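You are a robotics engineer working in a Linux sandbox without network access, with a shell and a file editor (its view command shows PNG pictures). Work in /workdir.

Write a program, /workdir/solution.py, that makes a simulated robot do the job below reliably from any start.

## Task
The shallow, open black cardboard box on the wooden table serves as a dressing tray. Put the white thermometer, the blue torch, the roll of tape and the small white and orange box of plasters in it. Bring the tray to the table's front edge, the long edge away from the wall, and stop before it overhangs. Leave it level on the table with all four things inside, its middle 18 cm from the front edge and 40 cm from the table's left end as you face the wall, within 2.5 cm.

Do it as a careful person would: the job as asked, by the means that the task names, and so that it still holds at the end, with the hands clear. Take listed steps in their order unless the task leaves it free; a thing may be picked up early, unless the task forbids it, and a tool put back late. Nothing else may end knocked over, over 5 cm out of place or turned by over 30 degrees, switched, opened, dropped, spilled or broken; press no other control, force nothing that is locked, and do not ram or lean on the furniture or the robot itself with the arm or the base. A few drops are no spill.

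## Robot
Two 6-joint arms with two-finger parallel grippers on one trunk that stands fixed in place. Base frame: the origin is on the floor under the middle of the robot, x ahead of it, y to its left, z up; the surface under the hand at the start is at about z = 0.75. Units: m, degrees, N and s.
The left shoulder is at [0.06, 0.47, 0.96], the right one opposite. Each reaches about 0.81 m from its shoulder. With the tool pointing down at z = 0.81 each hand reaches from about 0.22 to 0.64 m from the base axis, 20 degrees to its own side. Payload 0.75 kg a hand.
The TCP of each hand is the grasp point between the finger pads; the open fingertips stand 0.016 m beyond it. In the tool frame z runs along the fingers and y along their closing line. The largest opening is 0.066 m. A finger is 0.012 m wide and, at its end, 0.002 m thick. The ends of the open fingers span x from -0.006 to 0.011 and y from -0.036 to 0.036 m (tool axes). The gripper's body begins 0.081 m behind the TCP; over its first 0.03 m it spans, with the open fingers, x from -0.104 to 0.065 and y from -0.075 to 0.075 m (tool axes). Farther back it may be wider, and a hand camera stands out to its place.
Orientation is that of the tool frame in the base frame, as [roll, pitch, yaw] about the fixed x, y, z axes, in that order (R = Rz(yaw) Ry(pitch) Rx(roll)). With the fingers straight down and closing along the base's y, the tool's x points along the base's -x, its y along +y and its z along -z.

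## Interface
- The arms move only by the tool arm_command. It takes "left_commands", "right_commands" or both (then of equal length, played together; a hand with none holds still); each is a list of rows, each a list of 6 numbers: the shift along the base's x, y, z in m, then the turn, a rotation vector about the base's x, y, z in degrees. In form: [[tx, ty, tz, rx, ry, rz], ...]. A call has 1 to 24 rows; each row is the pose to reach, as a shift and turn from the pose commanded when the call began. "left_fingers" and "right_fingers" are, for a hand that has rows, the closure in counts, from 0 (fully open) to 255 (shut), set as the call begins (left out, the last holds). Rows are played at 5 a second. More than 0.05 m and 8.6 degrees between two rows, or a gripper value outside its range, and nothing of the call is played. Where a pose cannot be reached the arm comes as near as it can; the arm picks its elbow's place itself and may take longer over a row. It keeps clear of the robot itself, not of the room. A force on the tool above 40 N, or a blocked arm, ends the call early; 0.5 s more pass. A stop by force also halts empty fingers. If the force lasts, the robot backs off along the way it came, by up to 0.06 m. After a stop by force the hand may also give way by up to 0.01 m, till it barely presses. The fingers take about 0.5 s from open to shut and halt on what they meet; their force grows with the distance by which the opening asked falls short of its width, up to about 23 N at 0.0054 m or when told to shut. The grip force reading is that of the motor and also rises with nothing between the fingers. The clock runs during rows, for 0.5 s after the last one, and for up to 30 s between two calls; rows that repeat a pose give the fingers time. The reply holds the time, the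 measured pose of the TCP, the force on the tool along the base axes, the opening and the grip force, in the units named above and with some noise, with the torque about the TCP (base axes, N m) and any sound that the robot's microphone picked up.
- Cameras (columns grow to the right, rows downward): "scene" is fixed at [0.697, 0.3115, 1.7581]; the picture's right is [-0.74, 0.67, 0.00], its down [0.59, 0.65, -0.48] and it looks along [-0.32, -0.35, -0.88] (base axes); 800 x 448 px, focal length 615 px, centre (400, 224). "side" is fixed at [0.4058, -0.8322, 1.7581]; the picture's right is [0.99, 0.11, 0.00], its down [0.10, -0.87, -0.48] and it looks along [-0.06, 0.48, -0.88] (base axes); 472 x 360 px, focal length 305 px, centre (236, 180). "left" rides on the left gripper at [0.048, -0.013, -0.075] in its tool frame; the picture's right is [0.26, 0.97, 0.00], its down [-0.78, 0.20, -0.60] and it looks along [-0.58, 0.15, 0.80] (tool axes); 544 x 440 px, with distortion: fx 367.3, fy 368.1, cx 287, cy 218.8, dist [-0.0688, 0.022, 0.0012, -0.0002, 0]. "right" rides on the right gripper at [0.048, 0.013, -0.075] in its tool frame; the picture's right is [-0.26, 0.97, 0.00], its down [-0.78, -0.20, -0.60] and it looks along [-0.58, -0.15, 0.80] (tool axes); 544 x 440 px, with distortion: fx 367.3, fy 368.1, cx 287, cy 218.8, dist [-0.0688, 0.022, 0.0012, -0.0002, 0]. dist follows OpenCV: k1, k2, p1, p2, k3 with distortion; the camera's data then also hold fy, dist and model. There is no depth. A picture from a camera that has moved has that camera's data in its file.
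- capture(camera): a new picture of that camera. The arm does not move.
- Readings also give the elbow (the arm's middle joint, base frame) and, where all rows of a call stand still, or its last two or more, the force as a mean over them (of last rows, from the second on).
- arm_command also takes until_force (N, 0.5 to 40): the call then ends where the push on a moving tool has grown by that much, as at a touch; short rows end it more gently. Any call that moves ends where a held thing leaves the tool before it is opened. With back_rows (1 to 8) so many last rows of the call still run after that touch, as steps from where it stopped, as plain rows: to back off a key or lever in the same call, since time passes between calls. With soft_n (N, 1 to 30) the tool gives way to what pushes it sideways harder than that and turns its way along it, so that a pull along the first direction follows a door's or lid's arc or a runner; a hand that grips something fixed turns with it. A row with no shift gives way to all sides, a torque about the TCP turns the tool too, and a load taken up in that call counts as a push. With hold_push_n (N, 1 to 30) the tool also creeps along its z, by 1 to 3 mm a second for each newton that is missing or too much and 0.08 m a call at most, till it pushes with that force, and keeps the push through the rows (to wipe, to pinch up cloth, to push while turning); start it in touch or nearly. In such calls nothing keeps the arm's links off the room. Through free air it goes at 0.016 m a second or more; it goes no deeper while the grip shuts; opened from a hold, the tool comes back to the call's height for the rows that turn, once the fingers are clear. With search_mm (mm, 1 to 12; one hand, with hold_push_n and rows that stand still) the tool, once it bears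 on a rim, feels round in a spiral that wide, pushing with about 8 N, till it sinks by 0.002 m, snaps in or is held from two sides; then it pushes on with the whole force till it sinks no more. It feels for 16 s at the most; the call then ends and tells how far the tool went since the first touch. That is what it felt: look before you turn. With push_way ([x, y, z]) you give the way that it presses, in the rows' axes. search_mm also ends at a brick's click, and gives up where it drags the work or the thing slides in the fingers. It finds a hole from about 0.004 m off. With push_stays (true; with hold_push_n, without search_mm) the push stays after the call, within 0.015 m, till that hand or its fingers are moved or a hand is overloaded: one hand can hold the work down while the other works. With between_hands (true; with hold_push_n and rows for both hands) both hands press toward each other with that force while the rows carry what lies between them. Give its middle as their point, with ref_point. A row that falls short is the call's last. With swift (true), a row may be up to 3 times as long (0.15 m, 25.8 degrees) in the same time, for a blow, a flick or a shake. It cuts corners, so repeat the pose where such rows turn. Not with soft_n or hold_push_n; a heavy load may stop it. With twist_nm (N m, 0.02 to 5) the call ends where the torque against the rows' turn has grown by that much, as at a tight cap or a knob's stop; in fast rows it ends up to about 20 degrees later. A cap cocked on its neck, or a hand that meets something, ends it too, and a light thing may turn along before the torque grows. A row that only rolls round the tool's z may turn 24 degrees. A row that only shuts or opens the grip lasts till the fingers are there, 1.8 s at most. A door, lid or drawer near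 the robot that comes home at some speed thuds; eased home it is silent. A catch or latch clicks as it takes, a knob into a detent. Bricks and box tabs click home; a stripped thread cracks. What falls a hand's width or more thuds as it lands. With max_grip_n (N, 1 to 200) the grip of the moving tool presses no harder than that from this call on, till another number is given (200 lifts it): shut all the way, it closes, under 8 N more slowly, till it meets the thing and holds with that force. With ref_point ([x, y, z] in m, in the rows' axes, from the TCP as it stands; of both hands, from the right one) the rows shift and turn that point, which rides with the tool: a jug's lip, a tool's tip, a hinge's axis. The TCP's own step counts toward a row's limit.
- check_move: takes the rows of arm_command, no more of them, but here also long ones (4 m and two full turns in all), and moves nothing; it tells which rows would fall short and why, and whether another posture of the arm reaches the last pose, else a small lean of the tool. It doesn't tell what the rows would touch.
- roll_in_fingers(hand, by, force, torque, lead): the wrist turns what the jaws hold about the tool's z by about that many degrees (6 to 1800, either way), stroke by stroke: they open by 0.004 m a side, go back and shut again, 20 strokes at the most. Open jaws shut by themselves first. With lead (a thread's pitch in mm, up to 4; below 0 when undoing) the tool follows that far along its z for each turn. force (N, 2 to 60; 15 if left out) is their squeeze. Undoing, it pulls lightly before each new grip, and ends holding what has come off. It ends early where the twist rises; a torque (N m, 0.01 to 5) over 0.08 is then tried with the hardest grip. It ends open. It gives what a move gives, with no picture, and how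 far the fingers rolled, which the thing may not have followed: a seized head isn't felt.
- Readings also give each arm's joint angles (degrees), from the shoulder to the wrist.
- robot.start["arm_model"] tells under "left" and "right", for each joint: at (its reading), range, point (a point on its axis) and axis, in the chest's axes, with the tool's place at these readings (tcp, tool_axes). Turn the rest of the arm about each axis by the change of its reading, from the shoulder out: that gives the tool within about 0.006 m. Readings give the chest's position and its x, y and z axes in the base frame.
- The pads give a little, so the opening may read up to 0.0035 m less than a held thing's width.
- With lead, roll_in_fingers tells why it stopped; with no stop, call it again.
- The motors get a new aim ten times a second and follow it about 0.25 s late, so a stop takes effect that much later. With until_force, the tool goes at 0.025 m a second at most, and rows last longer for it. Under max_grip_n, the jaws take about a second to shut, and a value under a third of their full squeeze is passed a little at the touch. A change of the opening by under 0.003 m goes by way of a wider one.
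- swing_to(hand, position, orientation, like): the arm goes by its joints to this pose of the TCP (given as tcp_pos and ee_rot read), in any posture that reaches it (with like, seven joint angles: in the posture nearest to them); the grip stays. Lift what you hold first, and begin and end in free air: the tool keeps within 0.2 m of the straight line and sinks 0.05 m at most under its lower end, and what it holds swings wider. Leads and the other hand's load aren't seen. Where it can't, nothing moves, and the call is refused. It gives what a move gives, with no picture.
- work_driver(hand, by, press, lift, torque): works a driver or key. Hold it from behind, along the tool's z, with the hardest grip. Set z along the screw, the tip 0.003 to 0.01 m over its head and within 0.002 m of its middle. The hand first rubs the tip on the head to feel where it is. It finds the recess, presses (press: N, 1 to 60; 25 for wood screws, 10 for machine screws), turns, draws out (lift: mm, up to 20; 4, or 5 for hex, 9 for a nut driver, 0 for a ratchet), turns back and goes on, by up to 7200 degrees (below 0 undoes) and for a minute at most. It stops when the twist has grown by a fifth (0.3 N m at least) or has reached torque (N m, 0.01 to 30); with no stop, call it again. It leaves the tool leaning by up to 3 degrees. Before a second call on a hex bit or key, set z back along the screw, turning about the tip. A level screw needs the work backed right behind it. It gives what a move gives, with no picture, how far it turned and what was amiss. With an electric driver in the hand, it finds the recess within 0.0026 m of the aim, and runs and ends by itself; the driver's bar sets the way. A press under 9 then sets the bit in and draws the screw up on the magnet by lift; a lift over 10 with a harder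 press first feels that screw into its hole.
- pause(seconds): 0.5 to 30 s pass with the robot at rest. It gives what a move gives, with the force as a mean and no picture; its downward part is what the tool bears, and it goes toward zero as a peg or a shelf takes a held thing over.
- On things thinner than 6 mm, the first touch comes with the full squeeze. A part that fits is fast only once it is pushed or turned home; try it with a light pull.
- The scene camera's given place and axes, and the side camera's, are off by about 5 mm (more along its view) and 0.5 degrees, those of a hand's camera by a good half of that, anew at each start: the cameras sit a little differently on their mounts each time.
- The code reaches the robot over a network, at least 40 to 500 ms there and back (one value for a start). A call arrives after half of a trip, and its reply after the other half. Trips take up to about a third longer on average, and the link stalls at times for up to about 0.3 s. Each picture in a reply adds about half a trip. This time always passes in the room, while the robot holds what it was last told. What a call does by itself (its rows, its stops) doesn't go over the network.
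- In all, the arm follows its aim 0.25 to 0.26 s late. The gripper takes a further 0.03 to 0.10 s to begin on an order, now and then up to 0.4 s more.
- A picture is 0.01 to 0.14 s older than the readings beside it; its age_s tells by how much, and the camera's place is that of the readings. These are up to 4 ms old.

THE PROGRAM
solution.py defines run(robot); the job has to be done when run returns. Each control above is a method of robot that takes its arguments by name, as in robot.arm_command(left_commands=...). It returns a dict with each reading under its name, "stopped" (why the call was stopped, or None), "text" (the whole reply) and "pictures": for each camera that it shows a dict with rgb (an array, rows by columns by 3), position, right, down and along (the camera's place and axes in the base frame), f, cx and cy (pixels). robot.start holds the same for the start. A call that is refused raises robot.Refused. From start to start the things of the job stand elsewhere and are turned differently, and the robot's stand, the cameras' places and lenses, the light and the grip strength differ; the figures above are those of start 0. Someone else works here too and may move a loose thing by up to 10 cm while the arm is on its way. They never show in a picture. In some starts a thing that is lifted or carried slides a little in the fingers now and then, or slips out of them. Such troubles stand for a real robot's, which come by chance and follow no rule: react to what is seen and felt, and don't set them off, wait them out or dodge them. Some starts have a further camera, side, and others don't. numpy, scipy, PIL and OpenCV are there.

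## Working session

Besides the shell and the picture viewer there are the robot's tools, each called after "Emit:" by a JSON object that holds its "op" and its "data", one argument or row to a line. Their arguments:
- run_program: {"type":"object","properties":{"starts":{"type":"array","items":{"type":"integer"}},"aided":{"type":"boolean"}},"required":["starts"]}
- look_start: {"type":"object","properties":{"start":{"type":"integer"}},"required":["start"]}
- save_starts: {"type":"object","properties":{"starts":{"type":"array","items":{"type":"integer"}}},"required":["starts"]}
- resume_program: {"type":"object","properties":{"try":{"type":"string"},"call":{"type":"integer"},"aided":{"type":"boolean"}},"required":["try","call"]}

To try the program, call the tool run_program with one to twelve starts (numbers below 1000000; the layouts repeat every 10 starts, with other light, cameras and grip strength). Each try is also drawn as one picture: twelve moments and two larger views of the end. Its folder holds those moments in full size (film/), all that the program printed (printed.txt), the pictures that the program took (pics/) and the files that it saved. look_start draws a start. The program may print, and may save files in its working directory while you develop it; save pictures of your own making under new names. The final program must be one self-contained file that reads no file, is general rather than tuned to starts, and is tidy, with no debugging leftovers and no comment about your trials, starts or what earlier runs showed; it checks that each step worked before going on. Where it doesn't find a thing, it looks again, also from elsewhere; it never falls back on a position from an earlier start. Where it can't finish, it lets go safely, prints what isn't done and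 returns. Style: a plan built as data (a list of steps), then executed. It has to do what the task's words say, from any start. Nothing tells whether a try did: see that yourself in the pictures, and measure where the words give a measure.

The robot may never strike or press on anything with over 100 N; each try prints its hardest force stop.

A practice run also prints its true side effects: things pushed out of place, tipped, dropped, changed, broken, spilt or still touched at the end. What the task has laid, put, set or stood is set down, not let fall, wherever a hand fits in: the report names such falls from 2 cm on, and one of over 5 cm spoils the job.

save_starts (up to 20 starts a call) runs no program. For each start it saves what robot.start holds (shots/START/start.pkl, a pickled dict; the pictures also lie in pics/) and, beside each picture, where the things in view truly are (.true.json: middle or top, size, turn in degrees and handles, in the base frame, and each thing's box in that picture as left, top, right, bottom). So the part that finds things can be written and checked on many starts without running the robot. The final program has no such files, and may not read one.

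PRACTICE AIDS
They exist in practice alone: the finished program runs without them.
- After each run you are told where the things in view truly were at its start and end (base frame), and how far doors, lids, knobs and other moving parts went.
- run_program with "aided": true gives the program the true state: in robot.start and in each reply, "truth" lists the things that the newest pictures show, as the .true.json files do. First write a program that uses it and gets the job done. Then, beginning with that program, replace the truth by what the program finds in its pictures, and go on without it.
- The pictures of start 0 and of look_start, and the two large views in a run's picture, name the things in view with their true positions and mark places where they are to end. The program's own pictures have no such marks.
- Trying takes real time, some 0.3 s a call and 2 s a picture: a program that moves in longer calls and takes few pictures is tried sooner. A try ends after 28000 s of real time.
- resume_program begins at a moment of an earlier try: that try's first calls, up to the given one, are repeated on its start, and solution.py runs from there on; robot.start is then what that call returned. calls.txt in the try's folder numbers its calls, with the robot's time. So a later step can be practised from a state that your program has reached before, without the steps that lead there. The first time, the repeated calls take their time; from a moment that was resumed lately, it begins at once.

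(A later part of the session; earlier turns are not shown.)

```bash
cd /workdir; cat src/p1_geometry.py src/p2_shapes.py
```

```text
"""Load the dressing tray with four things, then slide it to its place near the table's front edge.

The hand cameras do all the seeing. Outline models of the table, the tray and the things are fitted
to their pictures, which also corrects the arms' readings. Grips and resting places are chosen by a
search over a model of the gripper, and every step is checked before the next one begins.
"""
import itertools
from dataclasses import dataclass, replace
from typing import Callable

import cv2
import numpy as np
from scipy.spatial import ConvexHull
from scipy.spatial.transform import Rotation

HANDS = ("left", "right")
SIDE = {"left": 1.0, "right": -1.0}
UP = np.array([0.0, 0.0, 1.0])

TABLE_Z = 0.75
TABLE_SIZE = (0.705, 1.2)
TRAY_SIZE = (0.26, 0.15, 0.085)
TRAY_WALL = 0.003
TRAY_FLOOR_Z = TABLE_Z + 0.004
RIM_Z = TABLE_Z + TRAY_SIZE[2]
STAND = ((-0.25, 0.182), (-0.6, 0.6), (0.783, 0.834))
CLEAR_Z = TABLE_Z + 0.125

GOAL_FROM_FRONT = 0.18
GOAL_FROM_LEFT = 0.40
GOAL_TOLERANCE = 0.025


class Trouble(Exception):
    """A step cannot go on as planned."""


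# ---------------------------------------------------------------- geometry

def unit(v):
    return v / np.maximum(np.linalg.norm(v, axis=-1, keepdims=True), 1e-9)


def dot(a, b):
    return (a * b).sum(-1)


def wrap(angle, period=2 * np.pi):
    return (angle + period / 2) % period - period / 2


def ramp(value, zero, one):
    return np.clip((value - zero) / (one - zero), 0.0, 1.0)


def vector(x, y, z):
    return np.stack(np.broadcast_arrays(x, y, z), -1).astype(float)


def turn(rotvec):
    return Rotation.from_rotvec(rotvec).as_matrix()


def turn_z(angle):
    return turn(vector(0, 0, angle))


def turn_vector(axes):
    return Rotation.from_matrix(axes).as_rotvec()


@dataclass
class Pose:
    """A position and axes (as columns); both may have a leading axis of candidates."""
    p: np.ndarray
    axes: np.ndarray

    def __matmul__(self, other):
        return Pose(self.p + (self.axes @ other.p[..., None])[..., 0], self.axes @ other.axes)

    def __getitem__(self, index):
        return Pose(self.p[index], self.axes[index])

    def inverse(self):
        back = np.swapaxes(self.axes, -1, -2)
        return Pose(-(back @ self.p[..., None])[..., 0], back)

    def to_outer(self, points):
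        return points @ np.swapaxes(self.axes, -1, -2) + self.p[..., None, :]

    def to_inner(self, points):
        return (points - self.p[..., None, :]) @ self.axes

    def shifted(self, by):
        return Pose(self.p + by, self.axes)

    def nudged(self, error, pivot):
        """The pose after a small shift and turn (six numbers) about a pivot."""
        spin = turn(error[3:])
        return Pose(pivot + spin @ (self.p - pivot) + error[:3], spin @ self.axes)


FINGERS_DOWN = np.diag([-1.0, 1.0, -1.0])


def tool_pose(p, heading, lean=(0.0, 0.0)):
    """The hand camera faces along heading; the fingers lean from straight down by the level vector lean."""
    lean = np.asarray(lean, float)
    return Pose(np.asarray(p, float), turn(vector(lean[..., 1], -lean[..., 0], 0)) @ turn_z(heading) @ FINGERS_DOWN)


def heading_and_lean(pose):
    fingers = pose.axes[..., 2]
    lean = unit(fingers[..., :2]) * np.arccos(np.clip(-fingers[..., 2:], -1, 1))
    upright = turn(vector(-lean[..., 1], lean[..., 0], 0)) @ pose.axes
    return np.arctan2(-upright[..., 1, 0], -upright[..., 0, 0]), lean


def toward(angle):
    return vector(np.cos(angle), np.sin(angle), 0)


def corner_distance(a, b):
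    """Signed distance from a square corner, given the signed distances from its two faces."""
    return np.sqrt(np.maximum(a, 0) ** 2 + np.maximum(b, 0) ** 2) + np.minimum(np.maximum(a, b), 0)


class ArmModel:
    """An arm's reach, and the error of its readings: joint offsets, a shift and the camera's seat."""
    REACH = (0.2, 0.594)
    WRIST_BEND = np.radians([20, 121])
    WRIST_ROLL = np.radians(160)
    SPREAD = np.r_[np.radians([1.2, 0.6, 0.6, 3, 2.5, 2.5]), [0.004] * 3, [0.002] * 3, np.radians([0.3] * 3)]

    def __init__(self, hand, start):
        self.hand, model = hand, start["arm_model"][hand]
        shoulder, elbow, wrist = np.array(model["point"])[[1, 3, 5]]
        self.shoulder = shoulder + start["chest position"]
        self.upper, self.fore, self.palm = np.linalg.norm([elbow - shoulder, wrist - elbow, model["tcp"] - wrist], axis=1)
        self.offsets = np.zeros(len(self.SPREAD))
        self.usual = self.jacobian(tool_pose([0.35, 0.15 * SIDE[hand], 0.9], 0.0))[:3]

    def links(self, pose):
        """Elbow, wrist, the axis of the elbow, and the axis of the wrist's hinge."""
        wrist = pose.p - self.palm * pose.axes[..., 2]
        line = wrist - self.shoulder
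        span = np.linalg.norm(line, axis=-1, keepdims=True)
        across = unit(np.cross(UP, line))
        cos = np.clip((self.upper ** 2 + span ** 2 - self.fore ** 2) / (2 * self.upper * span), -1, 1)
        elbow = self.shoulder + self.upper * (cos * line + np.sqrt(1 - cos ** 2) * np.cross(line, across)) / span
        return elbow, wrist, across, unit(np.cross(wrist - elbow, pose.axes[..., 2]))

    def shortfall(self, pose):
        """How far a pose lies beyond the arm's range, roughly in metres; zero within it."""
        elbow, wrist, _, hinge = self.links(pose)
        span = np.linalg.norm(wrist - self.shoulder, axis=-1)
        bend = np.arccos(np.clip(dot(unit(wrist - elbow), pose.axes[..., 2]), -1, 1))
        roll = np.maximum(np.arccos(np.clip(dot(hinge, pose.axes[..., 1]), -1, 1)),
                          np.abs(wrap(heading_and_lean(pose)[0] - self.bearing(pose.p))))
        return (np.abs(span - np.clip(span, *self.REACH)) + 0.1 * np.abs(bend - np.clip(bend, *self.WRIST_BEND))
                + 0.1 * np.maximum(roll - self.WRIST_ROLL, 0))

    def within_reach(self, pose):
        """The pose, drawn in toward the shoulder as far as need be."""
        line = self.links(pose)[1] - self.shoulder
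        excess = np.hypot(*line[:2]) - np.sqrt(max(self.REACH[1] ** 2 - line[2] ** 2, 0))
        return pose.shifted(-max(excess, 0) * unit(line * [1, 1, 0]))

    def bearing(self, p):
        return np.arctan2(p[..., 1] - self.shoulder[1], p[..., 0] - self.shoulder[0])

    def jacobian(self, pose):
        elbow, wrist, across, hinge = self.links(pose)
        axes = np.array([UP, across, across, unit(wrist - elbow), hinge, pose.axes[:, 2]])
        points = np.array([self.shoulder, self.shoulder, elbow, wrist, wrist, wrist])
        return np.vstack([np.cross(axes, pose.p - points).T, axes.T])

    def error_matrix(self, pose):
        """From the offsets to the hand camera's error, as a shift and a turn about the TCP."""
        matrix = np.zeros((6, len(self.SPREAD)))
        matrix[:, :6] = self.jacobian(pose)
        matrix[:3, :6] -= self.usual
        matrix[:3, 6:9] = np.eye(3)
        matrix[:3, 9:12] = matrix[3:, 12:] = pose.axes
        return matrix

    def tool_error(self, pose):
        return self.error_matrix(pose)[:, :9] @ self.offsets[:9]

    def true_pose(self, reading):
        return reading.nudged(self.tool_error(reading), reading.p)

    def reading_for(self, pose):
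        reading = pose
        for _ in range(3):
            reading = pose.nudged(-self.tool_error(reading), pose.p)
        return reading


def read_pose(reply, hand):
    return Pose(np.array(reply[hand + "_tcp_pos"], float),
                Rotation.from_euler("xyz", reply[hand + "_ee_rot"], degrees=True).as_matrix())


# ---------------------------------------------------------------- shapes

def slab(xs, widths, zs):
    return np.array([(x, side * w / 2, z) for x, w in zip(xs, widths) for side in (-1, 1) for z in zs])


def block(length, width, height):
    return slab((-length / 2, length / 2), (width, width), (0, height))


def rod(xs, radii):
    """A round piece that lies along x."""
    around = np.arange(16) * np.pi / 8
    return np.vstack([vector(x, r * np.cos(around), r + r * np.sin(around)) for x, r in zip(xs, radii)])


class Shape:
    """One way in which a thing can rest: convex parts with colours, the origin under its middle.

    Each probe is a colour, points of the thing, and the share of them that should show that colour.
    A carton is known by its bright top and its print, since its sides lie in the shade."""

    def __init__(self, parts, spacing, period=np.pi, carton=None):
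        self.period, self.round = period, period < 1
        self.corners = np.vstack([corners for _, corners, _ in parts])
        self.low, self.high = self.corners.min(0), self.corners.max(0)
        self.hulls = [ConvexHull(corners) for _, corners, _ in parts]
        self.edge, self.tangent, left, right = self.sample_edges(spacing)
        self.faces = np.array([left, right])
        self.bright_edge = (self.faces[..., 2].max(0) > 0.99) & bool(carton)
        self.outward = np.where(self.bright_edge[:, None], (left + right) * [1, 1, 0], left + right)
        rng = np.random.default_rng(0)
        inner = {}
        for (colour, _, share), hull in zip(parts, self.hulls):
            points = rng.uniform(hull.min_bound, hull.max_bound, (600, 3))
            inner.setdefault((colour, share), []).extend(points[self.depth(hull, points) > 0.0005])
        self.probes = [(colour, rng.permutation(points)[:40], share) for (colour, share), points in inner.items() if share]
        if carton:
            top = self.probes[0][1] * [1, 1, 0] + self.high * UP
            self.probes += [("white", top, 0.7), ("pink", top, 0.12)][:1 + (carton == "print up")]
        sideways = unit(self.outward * [1, 1, 0])
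        outer = rng.permutation((self.edge + spacing * sideways)[sideways.any(1)])[:60]
        self.probes.append(("ground", outer, np.interp(self.high[2], (0.01, 0.03, 0.1), (0.9, 0.6, 0.5))))

    @staticmethod
    def depth(hull, points):
        return -(points @ hull.equations[:, :3].T + hull.equations[:, 3]).max(-1)

    def sample_edges(self, spacing):
        rows = []
        for hull in self.hulls:
            others = [other for other in self.hulls if other is not hull]
            for face, corner in itertools.product(range(len(hull.simplices)), range(3)):
                beside = hull.neighbors[face, corner]
                normals = hull.equations[[face, beside], :3]
                if beside < face or normals[0] @ normals[1] > 0.9999:
                    continue
                a, b = hull.points[np.delete(hull.simplices[face], corner)]
                count = max(1, round(np.linalg.norm(b - a) / spacing))
                ends = normals[np.abs(normals[:, 0]) > 0.99]
                for share in (np.arange(count) + 0.5) / count:
                    point = a + share * (b - a)
                    if not any((self.depth(other, point + 0.002 * ends) > -0.0015).any() for other in others):
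                        rows.append([point, unit(b - a), *normals])
        return np.array(rows).transpose(1, 0, 2)


SHAPES = {
    "table": {"level": Shape([("ground", block(*TABLE_SIZE, 0.02) - [0, 0, 0.02], 0.5)], 0.015)},
    "tray": {"level": Shape([("dark", block(*TRAY_SIZE), 0.8)], 0.009)},
    "thermometer": {"lying": Shape([
        ("white", slab((-0.0645, 0.004), (0.018, 0.02), (0.001, 0.009)), 0.8),
        ("white", slab((0.004, 0.028), (0.02, 0.009), (0.001, 0.009)), 0.8),
        ("blue", slab((0.028, 0.0645), (0.006, 0.003), (0.003, 0.007)), 0.3)], 0.004, 2 * np.pi)},
    "torch": {"lying": Shape([
        ("blue", rod((0.036, 0.065), (0.018, 0.018)) + [0, 0, 0.0005], 0.7),
        ("blue", rod((0.02, 0.036), (0.015, 0.018)) + [0, 0, 0.0012], 0.7),
        ("blue", rod((-0.018, 0.02), (0.015, 0.015)) + [0, 0, 0.002], 0.7),
        ("dark", rod((-0.056, -0.018), (0.015, 0.015)) + [0, 0, 0.0007], 0.5),
        ("blue", rod((-0.065, -0.056), (0.015, 0.015)), 0.7)], 0.006, 2 * np.pi)},
    "tape": {
        "lying": Shape([("pink", (rod((0, 0.024), (0.018, 0.018)) - [0, 0, 0.018])[:, [1, 2, 0]], 0.4)], 0.004, 0.1),
        "on edge": Shape([("pink", rod((-0.012, 0.012), (0.018, 0.018)), 0.6)], 0.004)},
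    "plasters": {
        "standing": Shape([("solid", block(0.070, 0.024, 0.104), 0.85)], 0.006, carton="print up"),
        "on edge": Shape([("solid", block(0.104, 0.024, 0.070), 0.85)], 0.006, carton="plain"),
        "lying": Shape([("solid", block(0.104, 0.070, 0.024), 0.85)], 0.006, carton="plain")},
}


@dataclass(eq=False)
class Item:
    """Where a thing rests, and how."""
    name: str
    rest: str
    place: np.ndarray
    floor: float = TABLE_Z

    @property
    def shape(self):
        return SHAPES[self.name][self.rest]

    @property
    def pose(self):
        return Pose(vector(*self.place[:2], self.floor), turn_z(self.place[2]))

    @property
    def middle(self):
        return vector(*self.place[:2], self.floor + self.shape.high[2] / 2)

    @property
    def in_tray(self):
        return self.floor > TABLE_Z


def finger_points():
    """One finger in the tool frame, with its pad at y = 0."""
    depths, *profile = np.array([(-0.016, -0.005, 0.010, 0.003), (0.032, -0.021, 0.021, 0.030),
                                 (0.054, -0.029, 0.033, 0.032), (0.081, -0.022, 0.025, 0.032)]).T
    steps = np.r_[np.linspace(-0.016, 0.032, 6), 0.043, 0.054, 0.067, 0.081]
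    back, front, thickness = (np.interp(steps, depths, values) for values in profile)
    return np.vstack([vector(x, y, -steps) for x in (back, front) for y in (0, thickness)])


def palm_points(hand):
    """The underside of the fingers' rail and of the cameras, in the tool frame."""
    rail = itertools.product(np.linspace(-0.025, 0.033, 4), np.linspace(-0.075, 0.075, 13), [-0.081])
    ends = itertools.product((-0.025, 0.004, 0.033), (-0.075, 0.075), (-0.096, -0.112))
    small = [(x, -SIDE[hand] * y, z) for x, z in ((0.048, -0.075), (0.063, -0.085)) for y in (0.002, 0.024)]
    large = [(x, y, z) for x, z in ((-0.06, -0.118), (-0.082, -0.107), (-0.104, -0.096), (-0.122, -0.122))
             for y in (-0.024, 0, 0.024)]
    return np.array([*rail, *ends, *small, *large])


FINGER = finger_points()
PALM = {hand: palm_points(hand) for hand in HANDS}
FINGERTIPS = np.array([0.0025, 0.0, 0.016])
WIDEST = 0.066


def fingers_at(opening):
    finger = FINGER + vector(0, np.asarray(opening)[..., None] / 2, 0)
    return finger, finger * [1, -1, 1]


def gripper_at(hand, opening):
    palm = np.broadcast_to(PALM[hand], (*np.shape(opening), *PALM[hand].shape))
    return np.concatenate([*fingers_at(opening), palm], -2)
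```

```bash
cd /workdir; cat src/p3_vision.py
```

```text
# ---------------------------------------------------------------- seeing

def sample(image, pixels):
    flat = pixels.reshape(-1, 2).astype(np.float32)
    table = np.resize(flat, (len(flat) // 1024 + 1, 1024, 2))
    values = cv2.remap(image, table, None, cv2.INTER_LINEAR, borderValue=0)
    return values.reshape(-1, *image.shape[2:])[:len(flat)].reshape(*pixels.shape[:-1], *image.shape[2:])


def grown(image, pixels):
    return cv2.dilate(image, cv2.getStructuringElement(cv2.MORPH_ELLIPSE, (2 * pixels + 1,) * 2))


def step_up(lines):
    return (lines[:, 5:-1] + lines[:, 6:] - lines[:, 1:-5] - lines[:, :-6]) / 2


class View:
    """A hand camera's picture without distortion, sorted into colours, with the camera's pose."""
    SPREAD = np.r_[[0.0012] * 3, np.radians([0.25] * 3)]

    def __init__(self, picture, reading, model, hiding, wood=None):
        """hiding holds the corners, in the tool frame, of each finger and of anything held."""
        self.model, self.pivot = model, reading.p
        self.error_matrix = model.error_matrix(reading)
        self.own_error = np.zeros(6)
        axes = np.stack([picture["right"], picture["down"], picture["along"]], 1)
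        self.camera = self.told = Pose(np.array(picture["position"], float), turn(turn_vector(axes)))
        self.focal = np.array([picture["f"], picture.get("fy", picture["f"])])
        self.centre = np.array([picture["cx"], picture["cy"]]) - 0.5
        lens = np.vstack([np.c_[np.diag(self.focal), self.centre], UP])
        distortion = np.array(picture.get("dist", np.zeros(5)), float)
        hidden = np.zeros(picture["rgb"].shape[:2], np.uint8)
        for corners in hiding:
            cv2.fillConvexPoly(hidden, cv2.convexHull(self.project(reading.to_outer(corners)).astype(np.int32)), 1)
        in_frame = cv2.undistort(np.ones(hidden.shape), lens, distortion) > 0.99
        self.clear = (in_frame & (grown(hidden, 12) == 0)).astype(np.float32)
        self.rgb = cv2.GaussianBlur(cv2.undistort(picture["rgb"], lens, distortion).astype(np.float32), (0, 0), 0.7) + 4
        self.sort_colours(wood)
        self.update()

    def sort_colours(self, known_wood):
        """Colours are judged as ratios to the wood's, which cancels the light and its tint."""
        red, green, blue = np.log(self.rgb).transpose(2, 0, 1)
        tones = np.stack([(red + green) / 2 - blue, red - green, green])
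        woody = (tones[0] > 0.25) & (np.abs(tones[1]) < 0.35) & (green > np.log(25)) & (self.clear > 0)
        enough = woody.sum() > 6000 or known_wood is None
        self.wood = np.median(tones[:, woody], 1) if enough and woody.any() else known_wood
        if self.wood is None:
            raise Trouble("the table is not in the picture")
        yellow, warm, light = tones - self.wood[:, None, None].astype(np.float32)
        wood = ramp(yellow, -0.42, -0.22) * ramp(warm, 0.18, 0.08) * ramp(light, -1.35, -1.0)
        cool = ramp(warm + yellow / 2, -0.55, -0.75) * ramp(light, -1.3, -1.0)
        pink = ramp(warm, 0.06, 0.16) * ramp(yellow, 0.1, -0.1) * ramp(light, -1.5, -1.2)
        plain = (1 - wood) * (1 - cool) * (1 - pink)
        bright = ramp(light, -0.7, -0.35)
        self.colour = {"wood": wood, "blue": grown(cool * ramp(yellow, -0.3, -0.5), 1), "pink": grown(pink, 2),
                       "white": plain * bright, "dark": plain * (1 - bright)}

    def update(self):
        self.camera = self.told.nudged(self.error_matrix @ self.model.offsets + self.own_error, self.pivot)

    def project(self, points):
        local = (points - self.camera.p) @ self.camera.axes
        return np.clip(local[..., :2] / np.maximum(local[..., 2:], 1e-3) * self.focal + self.centre, -1e4, 1e4)

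    def sees(self, points, tray=None):
        """1 where points lie in the picture's free part and not behind the robot's stand or a tray's wall."""
        seen = sample(self.clear, self.project(points)) > 0.99
        sight = self.camera.p - points
        for z in STAND[2]:
            crossing = points + sight * ((z - points[..., 2]) / sight[..., 2])[..., None]
            seen &= (crossing[..., 0] > STAND[0][1]) | (np.abs(crossing[..., 1]) > STAND[1][1]) | (points[..., 2] > z)
        if tray is not None:
            share = np.maximum((RIM_Z - points[..., 2]) / sight[..., 2], 0)
            crossing = tray.pose.to_inner(points + sight * share[..., None])
            seen &= (np.abs(crossing[..., :2]) < np.array(TRAY_SIZE[:2]) / 2 - 0.005).all(-1)
        return seen

    def closeness(self, item):
        return float(np.clip(0.3 / np.linalg.norm(item.middle - self.camera.p), 0.8, 2.5))

    def ground(self, tray):
        return self.colour["wood" if tray is None else "dark"]

    def evidence(self, colour, points, tray=None):
        """How well points show a colour, and how far they can be judged at all.

        On the table anything dark may be hiding a thing; within the tray dark is the ground."""
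        pixels = self.project(points)
        weight = self.sees(points, tray).astype(np.float32)
        if tray is None and colour != "dark":
            weight *= 1 - 0.8 * sample(self.colour["dark"], pixels)
        shown = sample(self.colour.get(colour, self.ground(tray)), pixels)
        return np.minimum(1 - shown if colour == "solid" else shown, weight), weight

    def outline(self, item, reach, tray=None):
        """Edge points of the item's outline found within reach pixels of where they are expected.

        Gives the model's points, their pixels, the outline's normals, and the number that could be seen."""
        shape, pose = item.shape, item.pose
        sight = shape.edge - pose.to_inner(self.camera.p[None])
        on_outline = np.flatnonzero((dot(shape.faces, sight).prod(0) < 0) | shape.bright_edge)
        points = pose.to_outer(shape.edge[on_outline])
        seen = self.sees(points, tray)
        if item.name == "table":
            seen &= self.sees(points - [0.0012 * reach, 0, 0]) | (points[:, 0] > item.place[0])
        chosen, points = on_outline[seen], points[seen]
        if not len(chosen):
            return shape.edge[:0], np.zeros((0, 2)), np.zeros((0, 2)), 0.0
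        pixels = self.project(points)
        along = self.project(points + 1e-3 * shape.tangent[chosen] @ pose.axes.T) - pixels
        outward = self.project(points + 1e-3 * shape.outward[chosen] @ pose.axes.T) - pixels
        normals = unit(along[:, ::-1] * [1, -1])
        normals *= np.sign(dot(normals, outward))[:, None]
        steps = np.arange(-reach - 3, reach + 4)
        lines = pixels[:, None] + steps[:, None] * normals[:, None]
        ground, rgb = sample(self.ground(tray), lines), sample(self.rgb, lines)
        clear = sample(self.clear, lines) > 0.99
        rise = step_up(1 - ground if item.name == "table" else ground)
        darkening = -step_up(np.log(rgb[..., 0] + 1)) / 0.3 * shape.bright_edge[chosen, None]
        rise = np.maximum(rise, darkening) * clear[:, 6:] * clear[:, :-6]
        slope = np.linalg.norm(rgb[:, 4:-2] - rgb[:, 2:-4], axis=2)
        merit = (rise > 0.5) * slope * np.exp(-0.5 * (steps[3:-3] / reach) ** 2)
        best = merit.argmax(1)
        rows = np.flatnonzero((merit.max(1) > 0) & (best > 0) & (best < 2 * reach))
        before, at, after = (slope[rows, best[rows] + k] for k in (-1, 0, 1))
        offset = best[rows] - reach + np.clip((before - after) / 2 / np.minimum(before - 2 * at + after, -1e-6), -0.5, 0.5)
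        open_to_view = np.maximum(ground[:, -1] * clear[:, -1], np.where(shape.bright_edge[chosen], 1, 0.25))
        open_to_view[rows] = 1
        return shape.edge[chosen[rows]], pixels[rows] + offset[:, None] * normals[rows], normals[rows], open_to_view.sum()

    def linearise(self, item, local, pixels, normals):
        """Residuals of found edge points, and their slopes by the item's place and the camera's error."""
        points = item.pose.to_outer(local)
        seen = (points - self.camera.p) @ self.camera.axes
        scaled = normals * self.focal / seen[:, 2:]
        slope = np.c_[scaled, -dot(scaled, seen[:, :2] / seen[:, 2:])] @ self.camera.axes.T
        by_place = np.c_[slope[:, :2], np.cross(points - item.pose.p, slope)[:, 2]]
        by_camera = -np.c_[slope, np.cross(points - self.pivot, slope)]
        return dot(self.project(points) - pixels, normals), by_place, by_camera


def edge_weights(residuals, reach):
    scale = max(1.0, reach / 4)
    return 1 / (1 + (residuals / scale) ** 2) / (1.5 * scale) ** 2


def fit(item, views, tray=None, reaches=(14, 10, 6, 4, 3)):
    """The item moved so that its outline meets the edges in the views."""
    item = replace(item, place=item.place.copy())
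    views = [view for view in views if view.sees(item.pose.to_outer(item.shape.corners), tray).any()]
    for reach in reaches:
        found = [(view, view.outline(item, round(reach * view.closeness(item)), tray)[:3]) for view in views]
        for _ in range(2):
            normal, pull = np.diag(np.array([0.02, 0.02, 0.2]) ** -2), np.zeros(3)
            for view, edges in found:
                residuals, slopes, _ = view.linearise(item, *edges)
                weighted = slopes.T * edge_weights(residuals, reach * view.closeness(item))
                normal, pull = normal + weighted @ slopes, pull + weighted @ residuals
            item.place -= np.linalg.solve(normal, pull)
    return item


def calibrate(views, items, reaches):
    """Adjusts the arms' offsets, the views' own errors and the items' places together."""
    models = list(dict.fromkeys(view.model for view in views))
    blocks = ([(model.offsets, model.SPREAD, 1) for model in models] + [(view.own_error, view.SPREAD, 1) for view in views]
              + [(item.place, np.array([0.03, 0.03, 0.2]), 0) for item in items])
    ends = np.cumsum([len(values) for values, _, _ in blocks])
    columns = {id(values): np.arange(end - len(values), end) for (values, _, _), end in zip(blocks, ends)}
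    prior = np.concatenate([spread for _, spread, _ in blocks]) ** -2.0
    for reach in reaches:
        found = [(view, item, view.outline(item, reach)[:3]) for view in views for item in items]
        for _ in range(3):
            normal = np.diag(prior)
            pull = prior * np.concatenate([values * tied for values, _, tied in blocks])
            for view, item, edges in found:
                residuals, by_place, by_camera = view.linearise(item, *edges)
                slopes = np.c_[by_camera @ view.error_matrix, by_camera, by_place]
                index = np.concatenate([columns[id(v)] for v in (view.model.offsets, view.own_error, item.place)])
                weighted = slopes.T * edge_weights(residuals, reach)
                normal[np.ix_(index, index)] += weighted @ slopes
                pull[index] += weighted @ residuals
            step = np.linalg.solve(normal, pull)
            for values, _, _ in blocks:
                values -= step[columns[id(values)]]
            for view in views:
                view.update()


def outline_match(item, views, tray=None):
    """The share of the item's visible outline that meets an edge, and the number of points that do."""
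    met = expected = 0.0
    for view in views:
        slack = 1.5 + 1.5 * view.closeness(item)
        *edges, count = view.outline(item, round(slack) + 2, tray)
        met += (np.abs(view.linearise(item, *edges)[0]) < slack).sum()
        expected += count
    return met / (expected + 7), met


def likeness(item, views, tray=None):
    """From 0 to 1: how well the views bear out that the item is there."""
    merit = outline_match(item, views, tray)[0]
    for colour, points, share in item.shape.probes:
        shown, weight = np.sum([view.evidence(colour, item.pose.to_outer(points), tray) for view in views], (0, 2))
        merit *= min(1.0, shown / (weight + 0.2 * len(points)) / (0.7 * share))
    return merit


def rough_table(views):
    """The place at which the table's rectangle covers the most wood."""
    cell, best = 0.01, (-np.inf, None)
    size = tuple(np.round(np.array(TABLE_SIZE) / cell).astype(int))
    grid = vector(np.arange(-0.1, 1.3, cell)[:, None], np.arange(-1.4, 1.4, cell), TABLE_Z)
    for yaw in np.radians(np.arange(-12, 13, 2)):
        points = grid @ turn_z(yaw).T
        wood, weight = np.sum([view.evidence("wood", points) for view in views], 0)
        score = cv2.blur((wood - 0.4 * weight) / (weight + 0.3), size[::-1], borderType=cv2.BORDER_CONSTANT)
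        index = np.unravel_index(score.argmax(), score.shape)
        best = max(best, (score[index], (*points[index][:2], yaw)))
    return Item("table", "level", np.array(best[1]))


def scan(views, name, rest, area, tray=None, count=4):
    """The few places in an area at which the thing's colours and the ground round it fit best."""
    shape, floor = SHAPES[name][rest], TABLE_Z if tray is None else TRAY_FLOOR_Z
    cell = 0.006 if name == "tray" else 0.003
    yaws = np.arange(0, shape.period - 0.01, np.pi / 24)
    pad = int(np.linalg.norm(shape.corners[:, :2], axis=1).max() / cell) + 4
    xs, ys = (np.arange(low - pad * cell, high + (pad + 1) * cell, cell) for low, high in area)
    size = len(xs) - 2 * pad, len(ys) - 2 * pad
    levels = shape.high[2] * np.array([0.5] if shape.high[2] < 0.04 else [0.05, 0.35, 0.65, 1.0])
    scores = np.ones((len(yaws), *size), np.float32)
    for colour, points, share in shape.probes:
        nearest = np.abs(points[:, 2:] - levels).argmin(1)
        layers = {}
        for level in np.unique(nearest):
            sums = np.sum([view.evidence(colour, vector(xs[:, None], ys, floor + levels[level]), tray) for view in views], 0)
            layers[level] = sums / (sums[1] + 0.5)
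        for score, yaw in zip(scores, yaws):
            sums = np.zeros((2, *size), np.float32)
            for level, (i, j, _) in zip(nearest, pad + np.round(points @ turn_z(yaw).T / cell).astype(int)):
                sums += layers[level][:, i:i + size[0], j:j + size[1]]
            ratio = sums[0] / (sums[1] + 0.05 * len(points)) / share
            score *= np.minimum(ratio ** 2, 0.9 + 0.1 * ratio) if share > 0.5 else np.minimum(0.1 + ratio, 1)
    items = []
    for _ in range(count):
        k, i, j = np.unravel_index(scores.argmax(), scores.shape)
        items.append(Item(name, rest, np.array([xs[pad + i], ys[pad + j], yaws[k]]), floor))
        near = np.hypot(xs[pad:-pad, None] - xs[pad + i], ys[pad:-pad] - ys[pad + j]) < 0.02
        scores[(np.abs(wrap(yaws - yaws[k], shape.period)) < 0.6)[:, None, None] & near] = -1
    return items


def search(views, name, area, tray=None):
    """The best match for a thing in an area, in any way of resting, with its likeness."""
    items = [fit(guess, views, tray) for rest in SHAPES[name] for guess in scan(views, name, rest, area, tray)]
    merits = [likeness(item, views, tray) for item in items]
    return items[int(np.argmax(merits))], max(merits)
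```

```bash
cd /workdir; cat src/p4_arms.py src/p5_planner.py
```

```text
# ---------------------------------------------------------------- moving

class Arms:
    """Brings the hands to true poses, works the fingers and takes pictures."""
    ROWS = 20
    STIFFNESS = 4000.0

    def __init__(self, robot):
        self.robot, self.reply = robot, robot.start
        self.models = {hand: ArmModel(hand, robot.start) for hand in HANDS}
        self.wood = dict.fromkeys(HANDS)

    def reading(self, hand):
        return read_pose(self.reply, hand)

    def pose(self, hand):
        return self.models[hand].true_pose(self.reading(hand))

    def opening(self, hand):
        return self.reply[hand + "_gripper_width"]

    def command(self, **arguments):
        try:
            self.reply = self.robot.arm_command(**arguments)
        except self.robot.Refused as refusal:
            raise Trouble(f"a move was refused ({refusal})") from None
        if self.reply["stopped"]:
            raise Trouble(f"a move was stopped ({self.reply['stopped']})")

    def route(self, hand, goal):
        """Position, heading and lean now and at the goal, such that the wrist's roll does not pass its stop."""
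        model, ends = self.models[hand], []
        for pose in (self.reading(hand), model.reading_for(goal)):
            heading, lean = heading_and_lean(pose)
            bearing = model.bearing(pose.p)
            ends.append(np.r_[pose.p, bearing + wrap(heading - bearing), lean])
        return np.array(ends)

    def move(self, goals, pace=0.03, **options):
        """Straight moves of one or both hands, at pace metres a row.

        Shifts are counted from the measured pose, so each call also takes up what the arm trails behind."""
        for _ in range(12):
            routes = {hand: self.route(hand, goal) for hand, goal in goals.items()}
            count = max(max(np.linalg.norm(way[:3]) / pace, (abs(way[3]) + np.linalg.norm(way[4:])) / min(0.13, 5 * pace))
                        for way in (end - start for start, end in routes.values()))
            rows = {}
            for hand, ends in routes.items():
                states = np.linspace(*ends, int(count) + 2)[1:self.ROWS + 1]
                poses, now = tool_pose(states[:, :3], states[:, 3], states[:, 4:]), self.reading(hand)
                rows[hand + "_commands"] = np.c_[poses.p - now.p, np.degrees(turn_vector(poses.axes @ now.axes.T))].tolist()
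            self.command(**rows, **options)
            if count < self.ROWS:
                return
        raise Trouble("a hand does not get where it is sent")

    def miss(self, hand, goal):
        """How far the hand is from a pose, with a turn counted over the fingers' length."""
        pose = self.pose(hand)
        return np.linalg.norm(pose.p - goal.p) + 0.05 * np.linalg.norm(turn_vector(pose.axes @ goal.axes.T))

    def settle(self, hand, goal, pace=0.03, within=0.0025):
        for _ in range(5):
            self.move({hand: goal}, pace)
            if self.miss(hand, goal) < within:
                break

    def lower(self, hand, goal):
        """Goes down to a pose in ever smaller steps, no farther than a touch; gives the height still left."""
        pushes = []
        for height in (0.095, 0.085, 0.075, 0.065, 0.055, 0.045, 0.035, 0.026, 0.019, 0.013, 0.008, 0.004, 0.002, 0.0):
            if height > self.pose(hand).p[2] - goal.p[2] - 0.001:
                continue
            self.move({hand: goal.shifted(height * UP)}, 0.006)
            push, left = self.reply[hand + "_wrist_force"][2], self.pose(hand).p[2] - goal.p[2]
            excess = push - max(*pushes, 4.0) if pushes else push - 12.0
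            if excess > 6.0 and left > height + 0.0005:
                self.command(**{hand + "_commands": [[0, 0, excess / self.STIFFNESS, 0, 0, 0]]})
                return left
            pushes.append(push)
        return self.pose(hand).p[2] - goal.p[2]

    def rise(self, hand, z=CLEAR_Z + 0.025, pace=0.015):
        """Straight up to a height of the TCP, if the hand is lower."""
        pose = self.pose(hand)
        goal = self.models[hand].within_reach(pose.shifted((z - pose.p[2]) * UP))
        for _ in range(3):
            if self.pose(hand).p[2] < z - 0.008:
                self.move({hand: goal}, pace)

    def set_fingers(self, hand, opening):
        counts = round(255 * (1 - np.clip(opening / WIDEST, 0, 1)))
        self.command(**{hand + "_commands": [[0.0] * 6] * 3, hand + "_fingers": counts})

    def view(self, hand):
        picture = self.robot.capture(camera=hand)["pictures"][hand]
        view = View(picture, self.reading(hand), self.models[hand], fingers_at(self.opening(hand)), self.wood[hand])
        self.wood[hand] = view.wood
        return view


# ---------------------------------------------------------------- choosing poses

@dataclass
class Solid:
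    """An upright block with rounded corners to keep a margin from; a hollow one is all that lies round it."""
    pose: Pose
    half: np.ndarray
    top: float
    margin: float = 0.015
    rounding: float = 0.0
    hollow: bool = False

    def distance(self, points):
        local = np.abs(self.pose.to_inner(points))
        level = corner_distance(local[..., 0] - self.half[0], local[..., 1] - self.half[1]) - self.rounding
        return corner_distance(-level if self.hollow else level, points[..., 2] - self.top)


def solid_of(item, margin=0.012):
    rounding = item.shape.high[0] * item.shape.round
    return Solid(item.pose, item.shape.high[:2] - rounding, item.floor + item.shape.high[2], margin, rounding)


def tray_walls(tray):
    return Solid(tray.pose, np.array(TRAY_SIZE[:2]) / 2 - TRAY_WALL, RIM_Z, hollow=True)


STAND_SOLID = Solid(Pose(np.mean(STAND, 1), np.eye(3)), np.ptp(STAND, axis=1)[:2] / 2, STAND[2][1])


def tightness(gap, margin):
    """A cost that is nil at the wanted margin and 5 at a touch."""
    lack = np.maximum(1 - gap / margin, 0)
    return lack ** 2 + 4 * lack ** 4


def crowding(solids, points):
    return sum(tightness(solid.distance(points).min(-1), solid.margin) for solid in solids)


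def overreach(model, *poses):
    return sum(model.shortfall(pose) for pose in poses) / 0.003


def cheapest(cost, bounds, rng):
    """A random search that goes on refining its best candidates; gives the best one and its cost."""
    low, high = np.array(bounds, float).T
    choices = rng.uniform(low, high, (2000, len(low)))
    costs = cost(choices)
    for keep, spread in zip(np.geomspace(70, 5, 36).astype(int), np.geomspace(0.25, 0.008, 36)):
        parents = choices[costs.argsort()[:keep]]
        size = (400 // keep + 2, *parents.shape)
        steps = rng.normal(0, spread * (high - low), size) * (rng.random(size) < 0.4)
        steps[0] = 0
        brood = np.clip(parents + steps, low, high)
        brood_costs = cost(brood.reshape(-1, len(low))).reshape(size[:2])
        choices, costs = brood[brood_costs.argmin(0), np.arange(keep)], brood_costs.min(0)
    return choices[costs.argmin()], costs.min()


def fingertips_at(p, heading, pitch):
    """The tool pose whose fingertips reach down to p, leaning in the plane of the pads."""
    axes = tool_pose(p, heading, pitch[:, None] * toward(heading)).axes
    return Pose(p + vector(0, 0, 0.008 * np.abs(np.sin(pitch))) - axes @ FINGERTIPS, axes)


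@dataclass
class Grip:
    """How a thing may be held: its width, and the ranges along it and over the ground for the fingertips."""
    width: float
    along: tuple
    height: tuple
    tilt: float


GRIPS = {
    ("thermometer", "lying"): Grip(0.020, (-0.035, 0.0), (0.0, 0.0), 0.35),
    ("torch", "lying"): Grip(0.030, (-0.035, 0.012), (0.005, 0.008), 0.35),
    ("tape", "lying"): Grip(0.036, (0.0, 0.0), (0.006, 0.013), 0.3),
    ("tape", "on edge"): Grip(0.036, (0.0, 0.0), (0.006, 0.010), 0.3),
    ("plasters", "standing"): Grip(0.024, (-0.012, 0.012), (0.068, 0.086), 0.04),
    ("plasters", "on edge"): Grip(0.024, (-0.02, 0.02), (0.025, 0.046), 0.04),
}


@dataclass
class Zone:
    """Where a thing may be set down, what stands there, and a cost for each point in it."""
    pose: Pose
    half: tuple
    solids: list
    preference: Callable


@dataclass
class Transfer:
    """A way to move a thing: the tool's pose on it, the openings to take and to leave it, and where it lands."""
    hand: str
    hold: Pose
    openings: np.ndarray
    landing: Pose
    choice: np.ndarray
    cost: float


def plan_transfer(model, item, neighbours, zone, rng, under_way=None):
    """Chooses grip and landing together; with a transfer under way, only the landing."""
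    grip, shape = GRIPS[item.name, item.rest], item.shape
    body = shape.edge[np.unique(np.round(shape.edge / 0.009), axis=0, return_index=True)[1]]
    body = np.vstack([body[body[:, 2] < 0.02], shape.corners[ConvexHull(shape.corners).vertices]])
    centre = shape.high[2] / 2 * UP

    def poses(choices):
        along, height, heading, pitch, gap, slack, x, y, yaw, tilt_x, tilt_y, lift = choices.T
        hold = fingertips_at(vector(along, 0, height), heading if shape.round else np.round(heading / np.pi) * np.pi, pitch)
        landing = Pose(vector(x, y, 0), turn(vector(tilt_x, tilt_y, 0)) @ turn_z(yaw))
        points = [landing.to_outer(body), (landing @ hold).to_outer(gripper_at(model.hand, grip.width + 2 * slack))]
        points = np.concatenate(points, 1)
        up = vector(0, 0, lift - points[..., 2].min(1))
        return hold, zone.pose @ landing.shifted(up), zone.pose.to_outer(points + up[:, None])

    def cost(choices):
        along, height, _, pitch, gap, slack, _, _, _, tilt_x, tilt_y, lift = choices.T
        hold, landing, points = poses(choices)
        take, leave = item.pose @ hold, landing @ hold
        fall = landing.to_outer(centre[None])[:, 0, 2] - zone.pose.p[2] - centre[2]
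        total = (overreach(model, leave, leave.shifted(vector(0, 0, RIM_Z + 0.012 - zone.pose.p[2] - lift)))
                 + crowding(zone.solids, points) + zone.preference(landing.p) + (fall / 0.015) ** 2 + (fall / 0.02) ** 4
                 + (tilt_x ** 2 + tilt_y ** 2) / grip.tilt ** 2 + tightness(slack, 0.004 + shape.high[2] / 8))
        if under_way:
            return total
        return (total + overreach(model, take, take.shifted(0.05 * UP)) + tightness(gap, 0.015) + 1.5 * pitch ** 2
                + crowding(neighbours, take.to_outer(gripper_at(model.hand, grip.width + 2 * gap)))
                + ((along - np.mean(grip.along)) / 0.04) ** 2 + 10 * (height - grip.height[0]))

    taking = [grip.along, grip.height, (-1.5 * np.pi, 1.5 * np.pi), (-0.6, 0.6), (0.005, 0.015)]
    if under_way:
        taking = [(value, value) for value in under_way.choice[:len(taking)]]
    leaving = [(0.003, 0.015), *((-half, half) for half in zone.half), (-4, 4), *[(-grip.tilt, grip.tilt)] * 2, (0, 0.035)]
    choice, total = cheapest(cost, taking + leaving, rng)
    hold, landing, _ = poses(choice[None])
    return Transfer(model.hand, hold[0], grip.width + 2 * choice[4:6], landing[0], choice, total)


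PINCH_OPENING = 0.028


def plan_pull(model, tray, way, solids, rng):
    """A pinch on a wall of the tray from which it can be slid along way: cost, hand, pose, and the part of the way."""
    def pinches(choices):
        wall, flip, along, pitch, _ = choices.T
        wall = wall.astype(int)
        normal, halves = wall * np.pi / 2, np.array(TRAY_SIZE[:2]) / 2
        point = ((halves[wall % 2] - TRAY_WALL / 2)[:, None] * toward(normal) + (TRAY_SIZE[2] - 0.028) * UP
                 + (along * (halves[1 - wall % 2] - 0.04))[:, None] * toward(normal + np.pi / 2))
        return tray.pose @ fingertips_at(point, normal + np.sign(flip) * np.pi / 2, pitch)

    def cost(choices):
        pitch, part = choices.T[3:]
        pinch = pinches(choices)
        lever = pinch.p - tray.pose.p
        return (overreach(model, pinch.shifted(0.05 * UP), pinch.shifted(part[:, None] * way + 0.05 * UP))
                + crowding(solids, pinch.to_outer(gripper_at(model.hand, PINCH_OPENING))) + 2 * pitch ** 2
                + (np.cross(lever, unit(way))[:, 2] / 0.07) ** 2 - 3 * dot(lever, unit(way)) + 8 * (1 - part))

    choice, total = cheapest(cost, [(0, 3.99), (-1, 1), (-1, 1), (-0.5, 0.5), (0.3, 1)], rng)
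    return total, model.hand, pinches(choice[None])[0], choice[4] * way


def plan_look(model, item, solids, distance, heading=None):
    """A pose from which the hand's camera sees a thing between the open fingers: cost and pose."""
    leans = np.linspace(-0.5, 0.5, 9)
    headings, lean_x, lean_y = (grid.ravel() for grid in np.meshgrid(np.arange(24) * np.pi / 12, leans, leans))
    poses = tool_pose(item.middle, headings, vector(lean_x, lean_y, 0))
    poses = poses.shifted(poses.axes @ [0.42 * distance - 0.006, 0, -0.92 * distance])
    poses = poses.shifted(vector(0, 0, np.maximum(CLEAR_Z + 0.025 - poses.p[:, 2], 0)))
    targets = item.pose.to_outer(block(*(item.shape.high - item.shape.low))) * 0.8 + 0.2 * item.middle
    sight = poses.to_outer(np.array([[0.048, 0, -0.075]])) - targets
    rays = targets + np.linspace(0.05, 0.5, 10)[:, None, None, None] * sight
    hidden = np.any([solid.distance(rays) < 0 for solid in solids], (0, 1)).mean(1)
    costs = overreach(model, poses) + 3 * hidden + 2 * (lean_x ** 2 + lean_y ** 2)
    costs += 0.15 * np.abs(wrap(headings - (model.bearing(item.middle) if heading is None else heading)))
    return costs.min(), poses[costs.argmin()]
```

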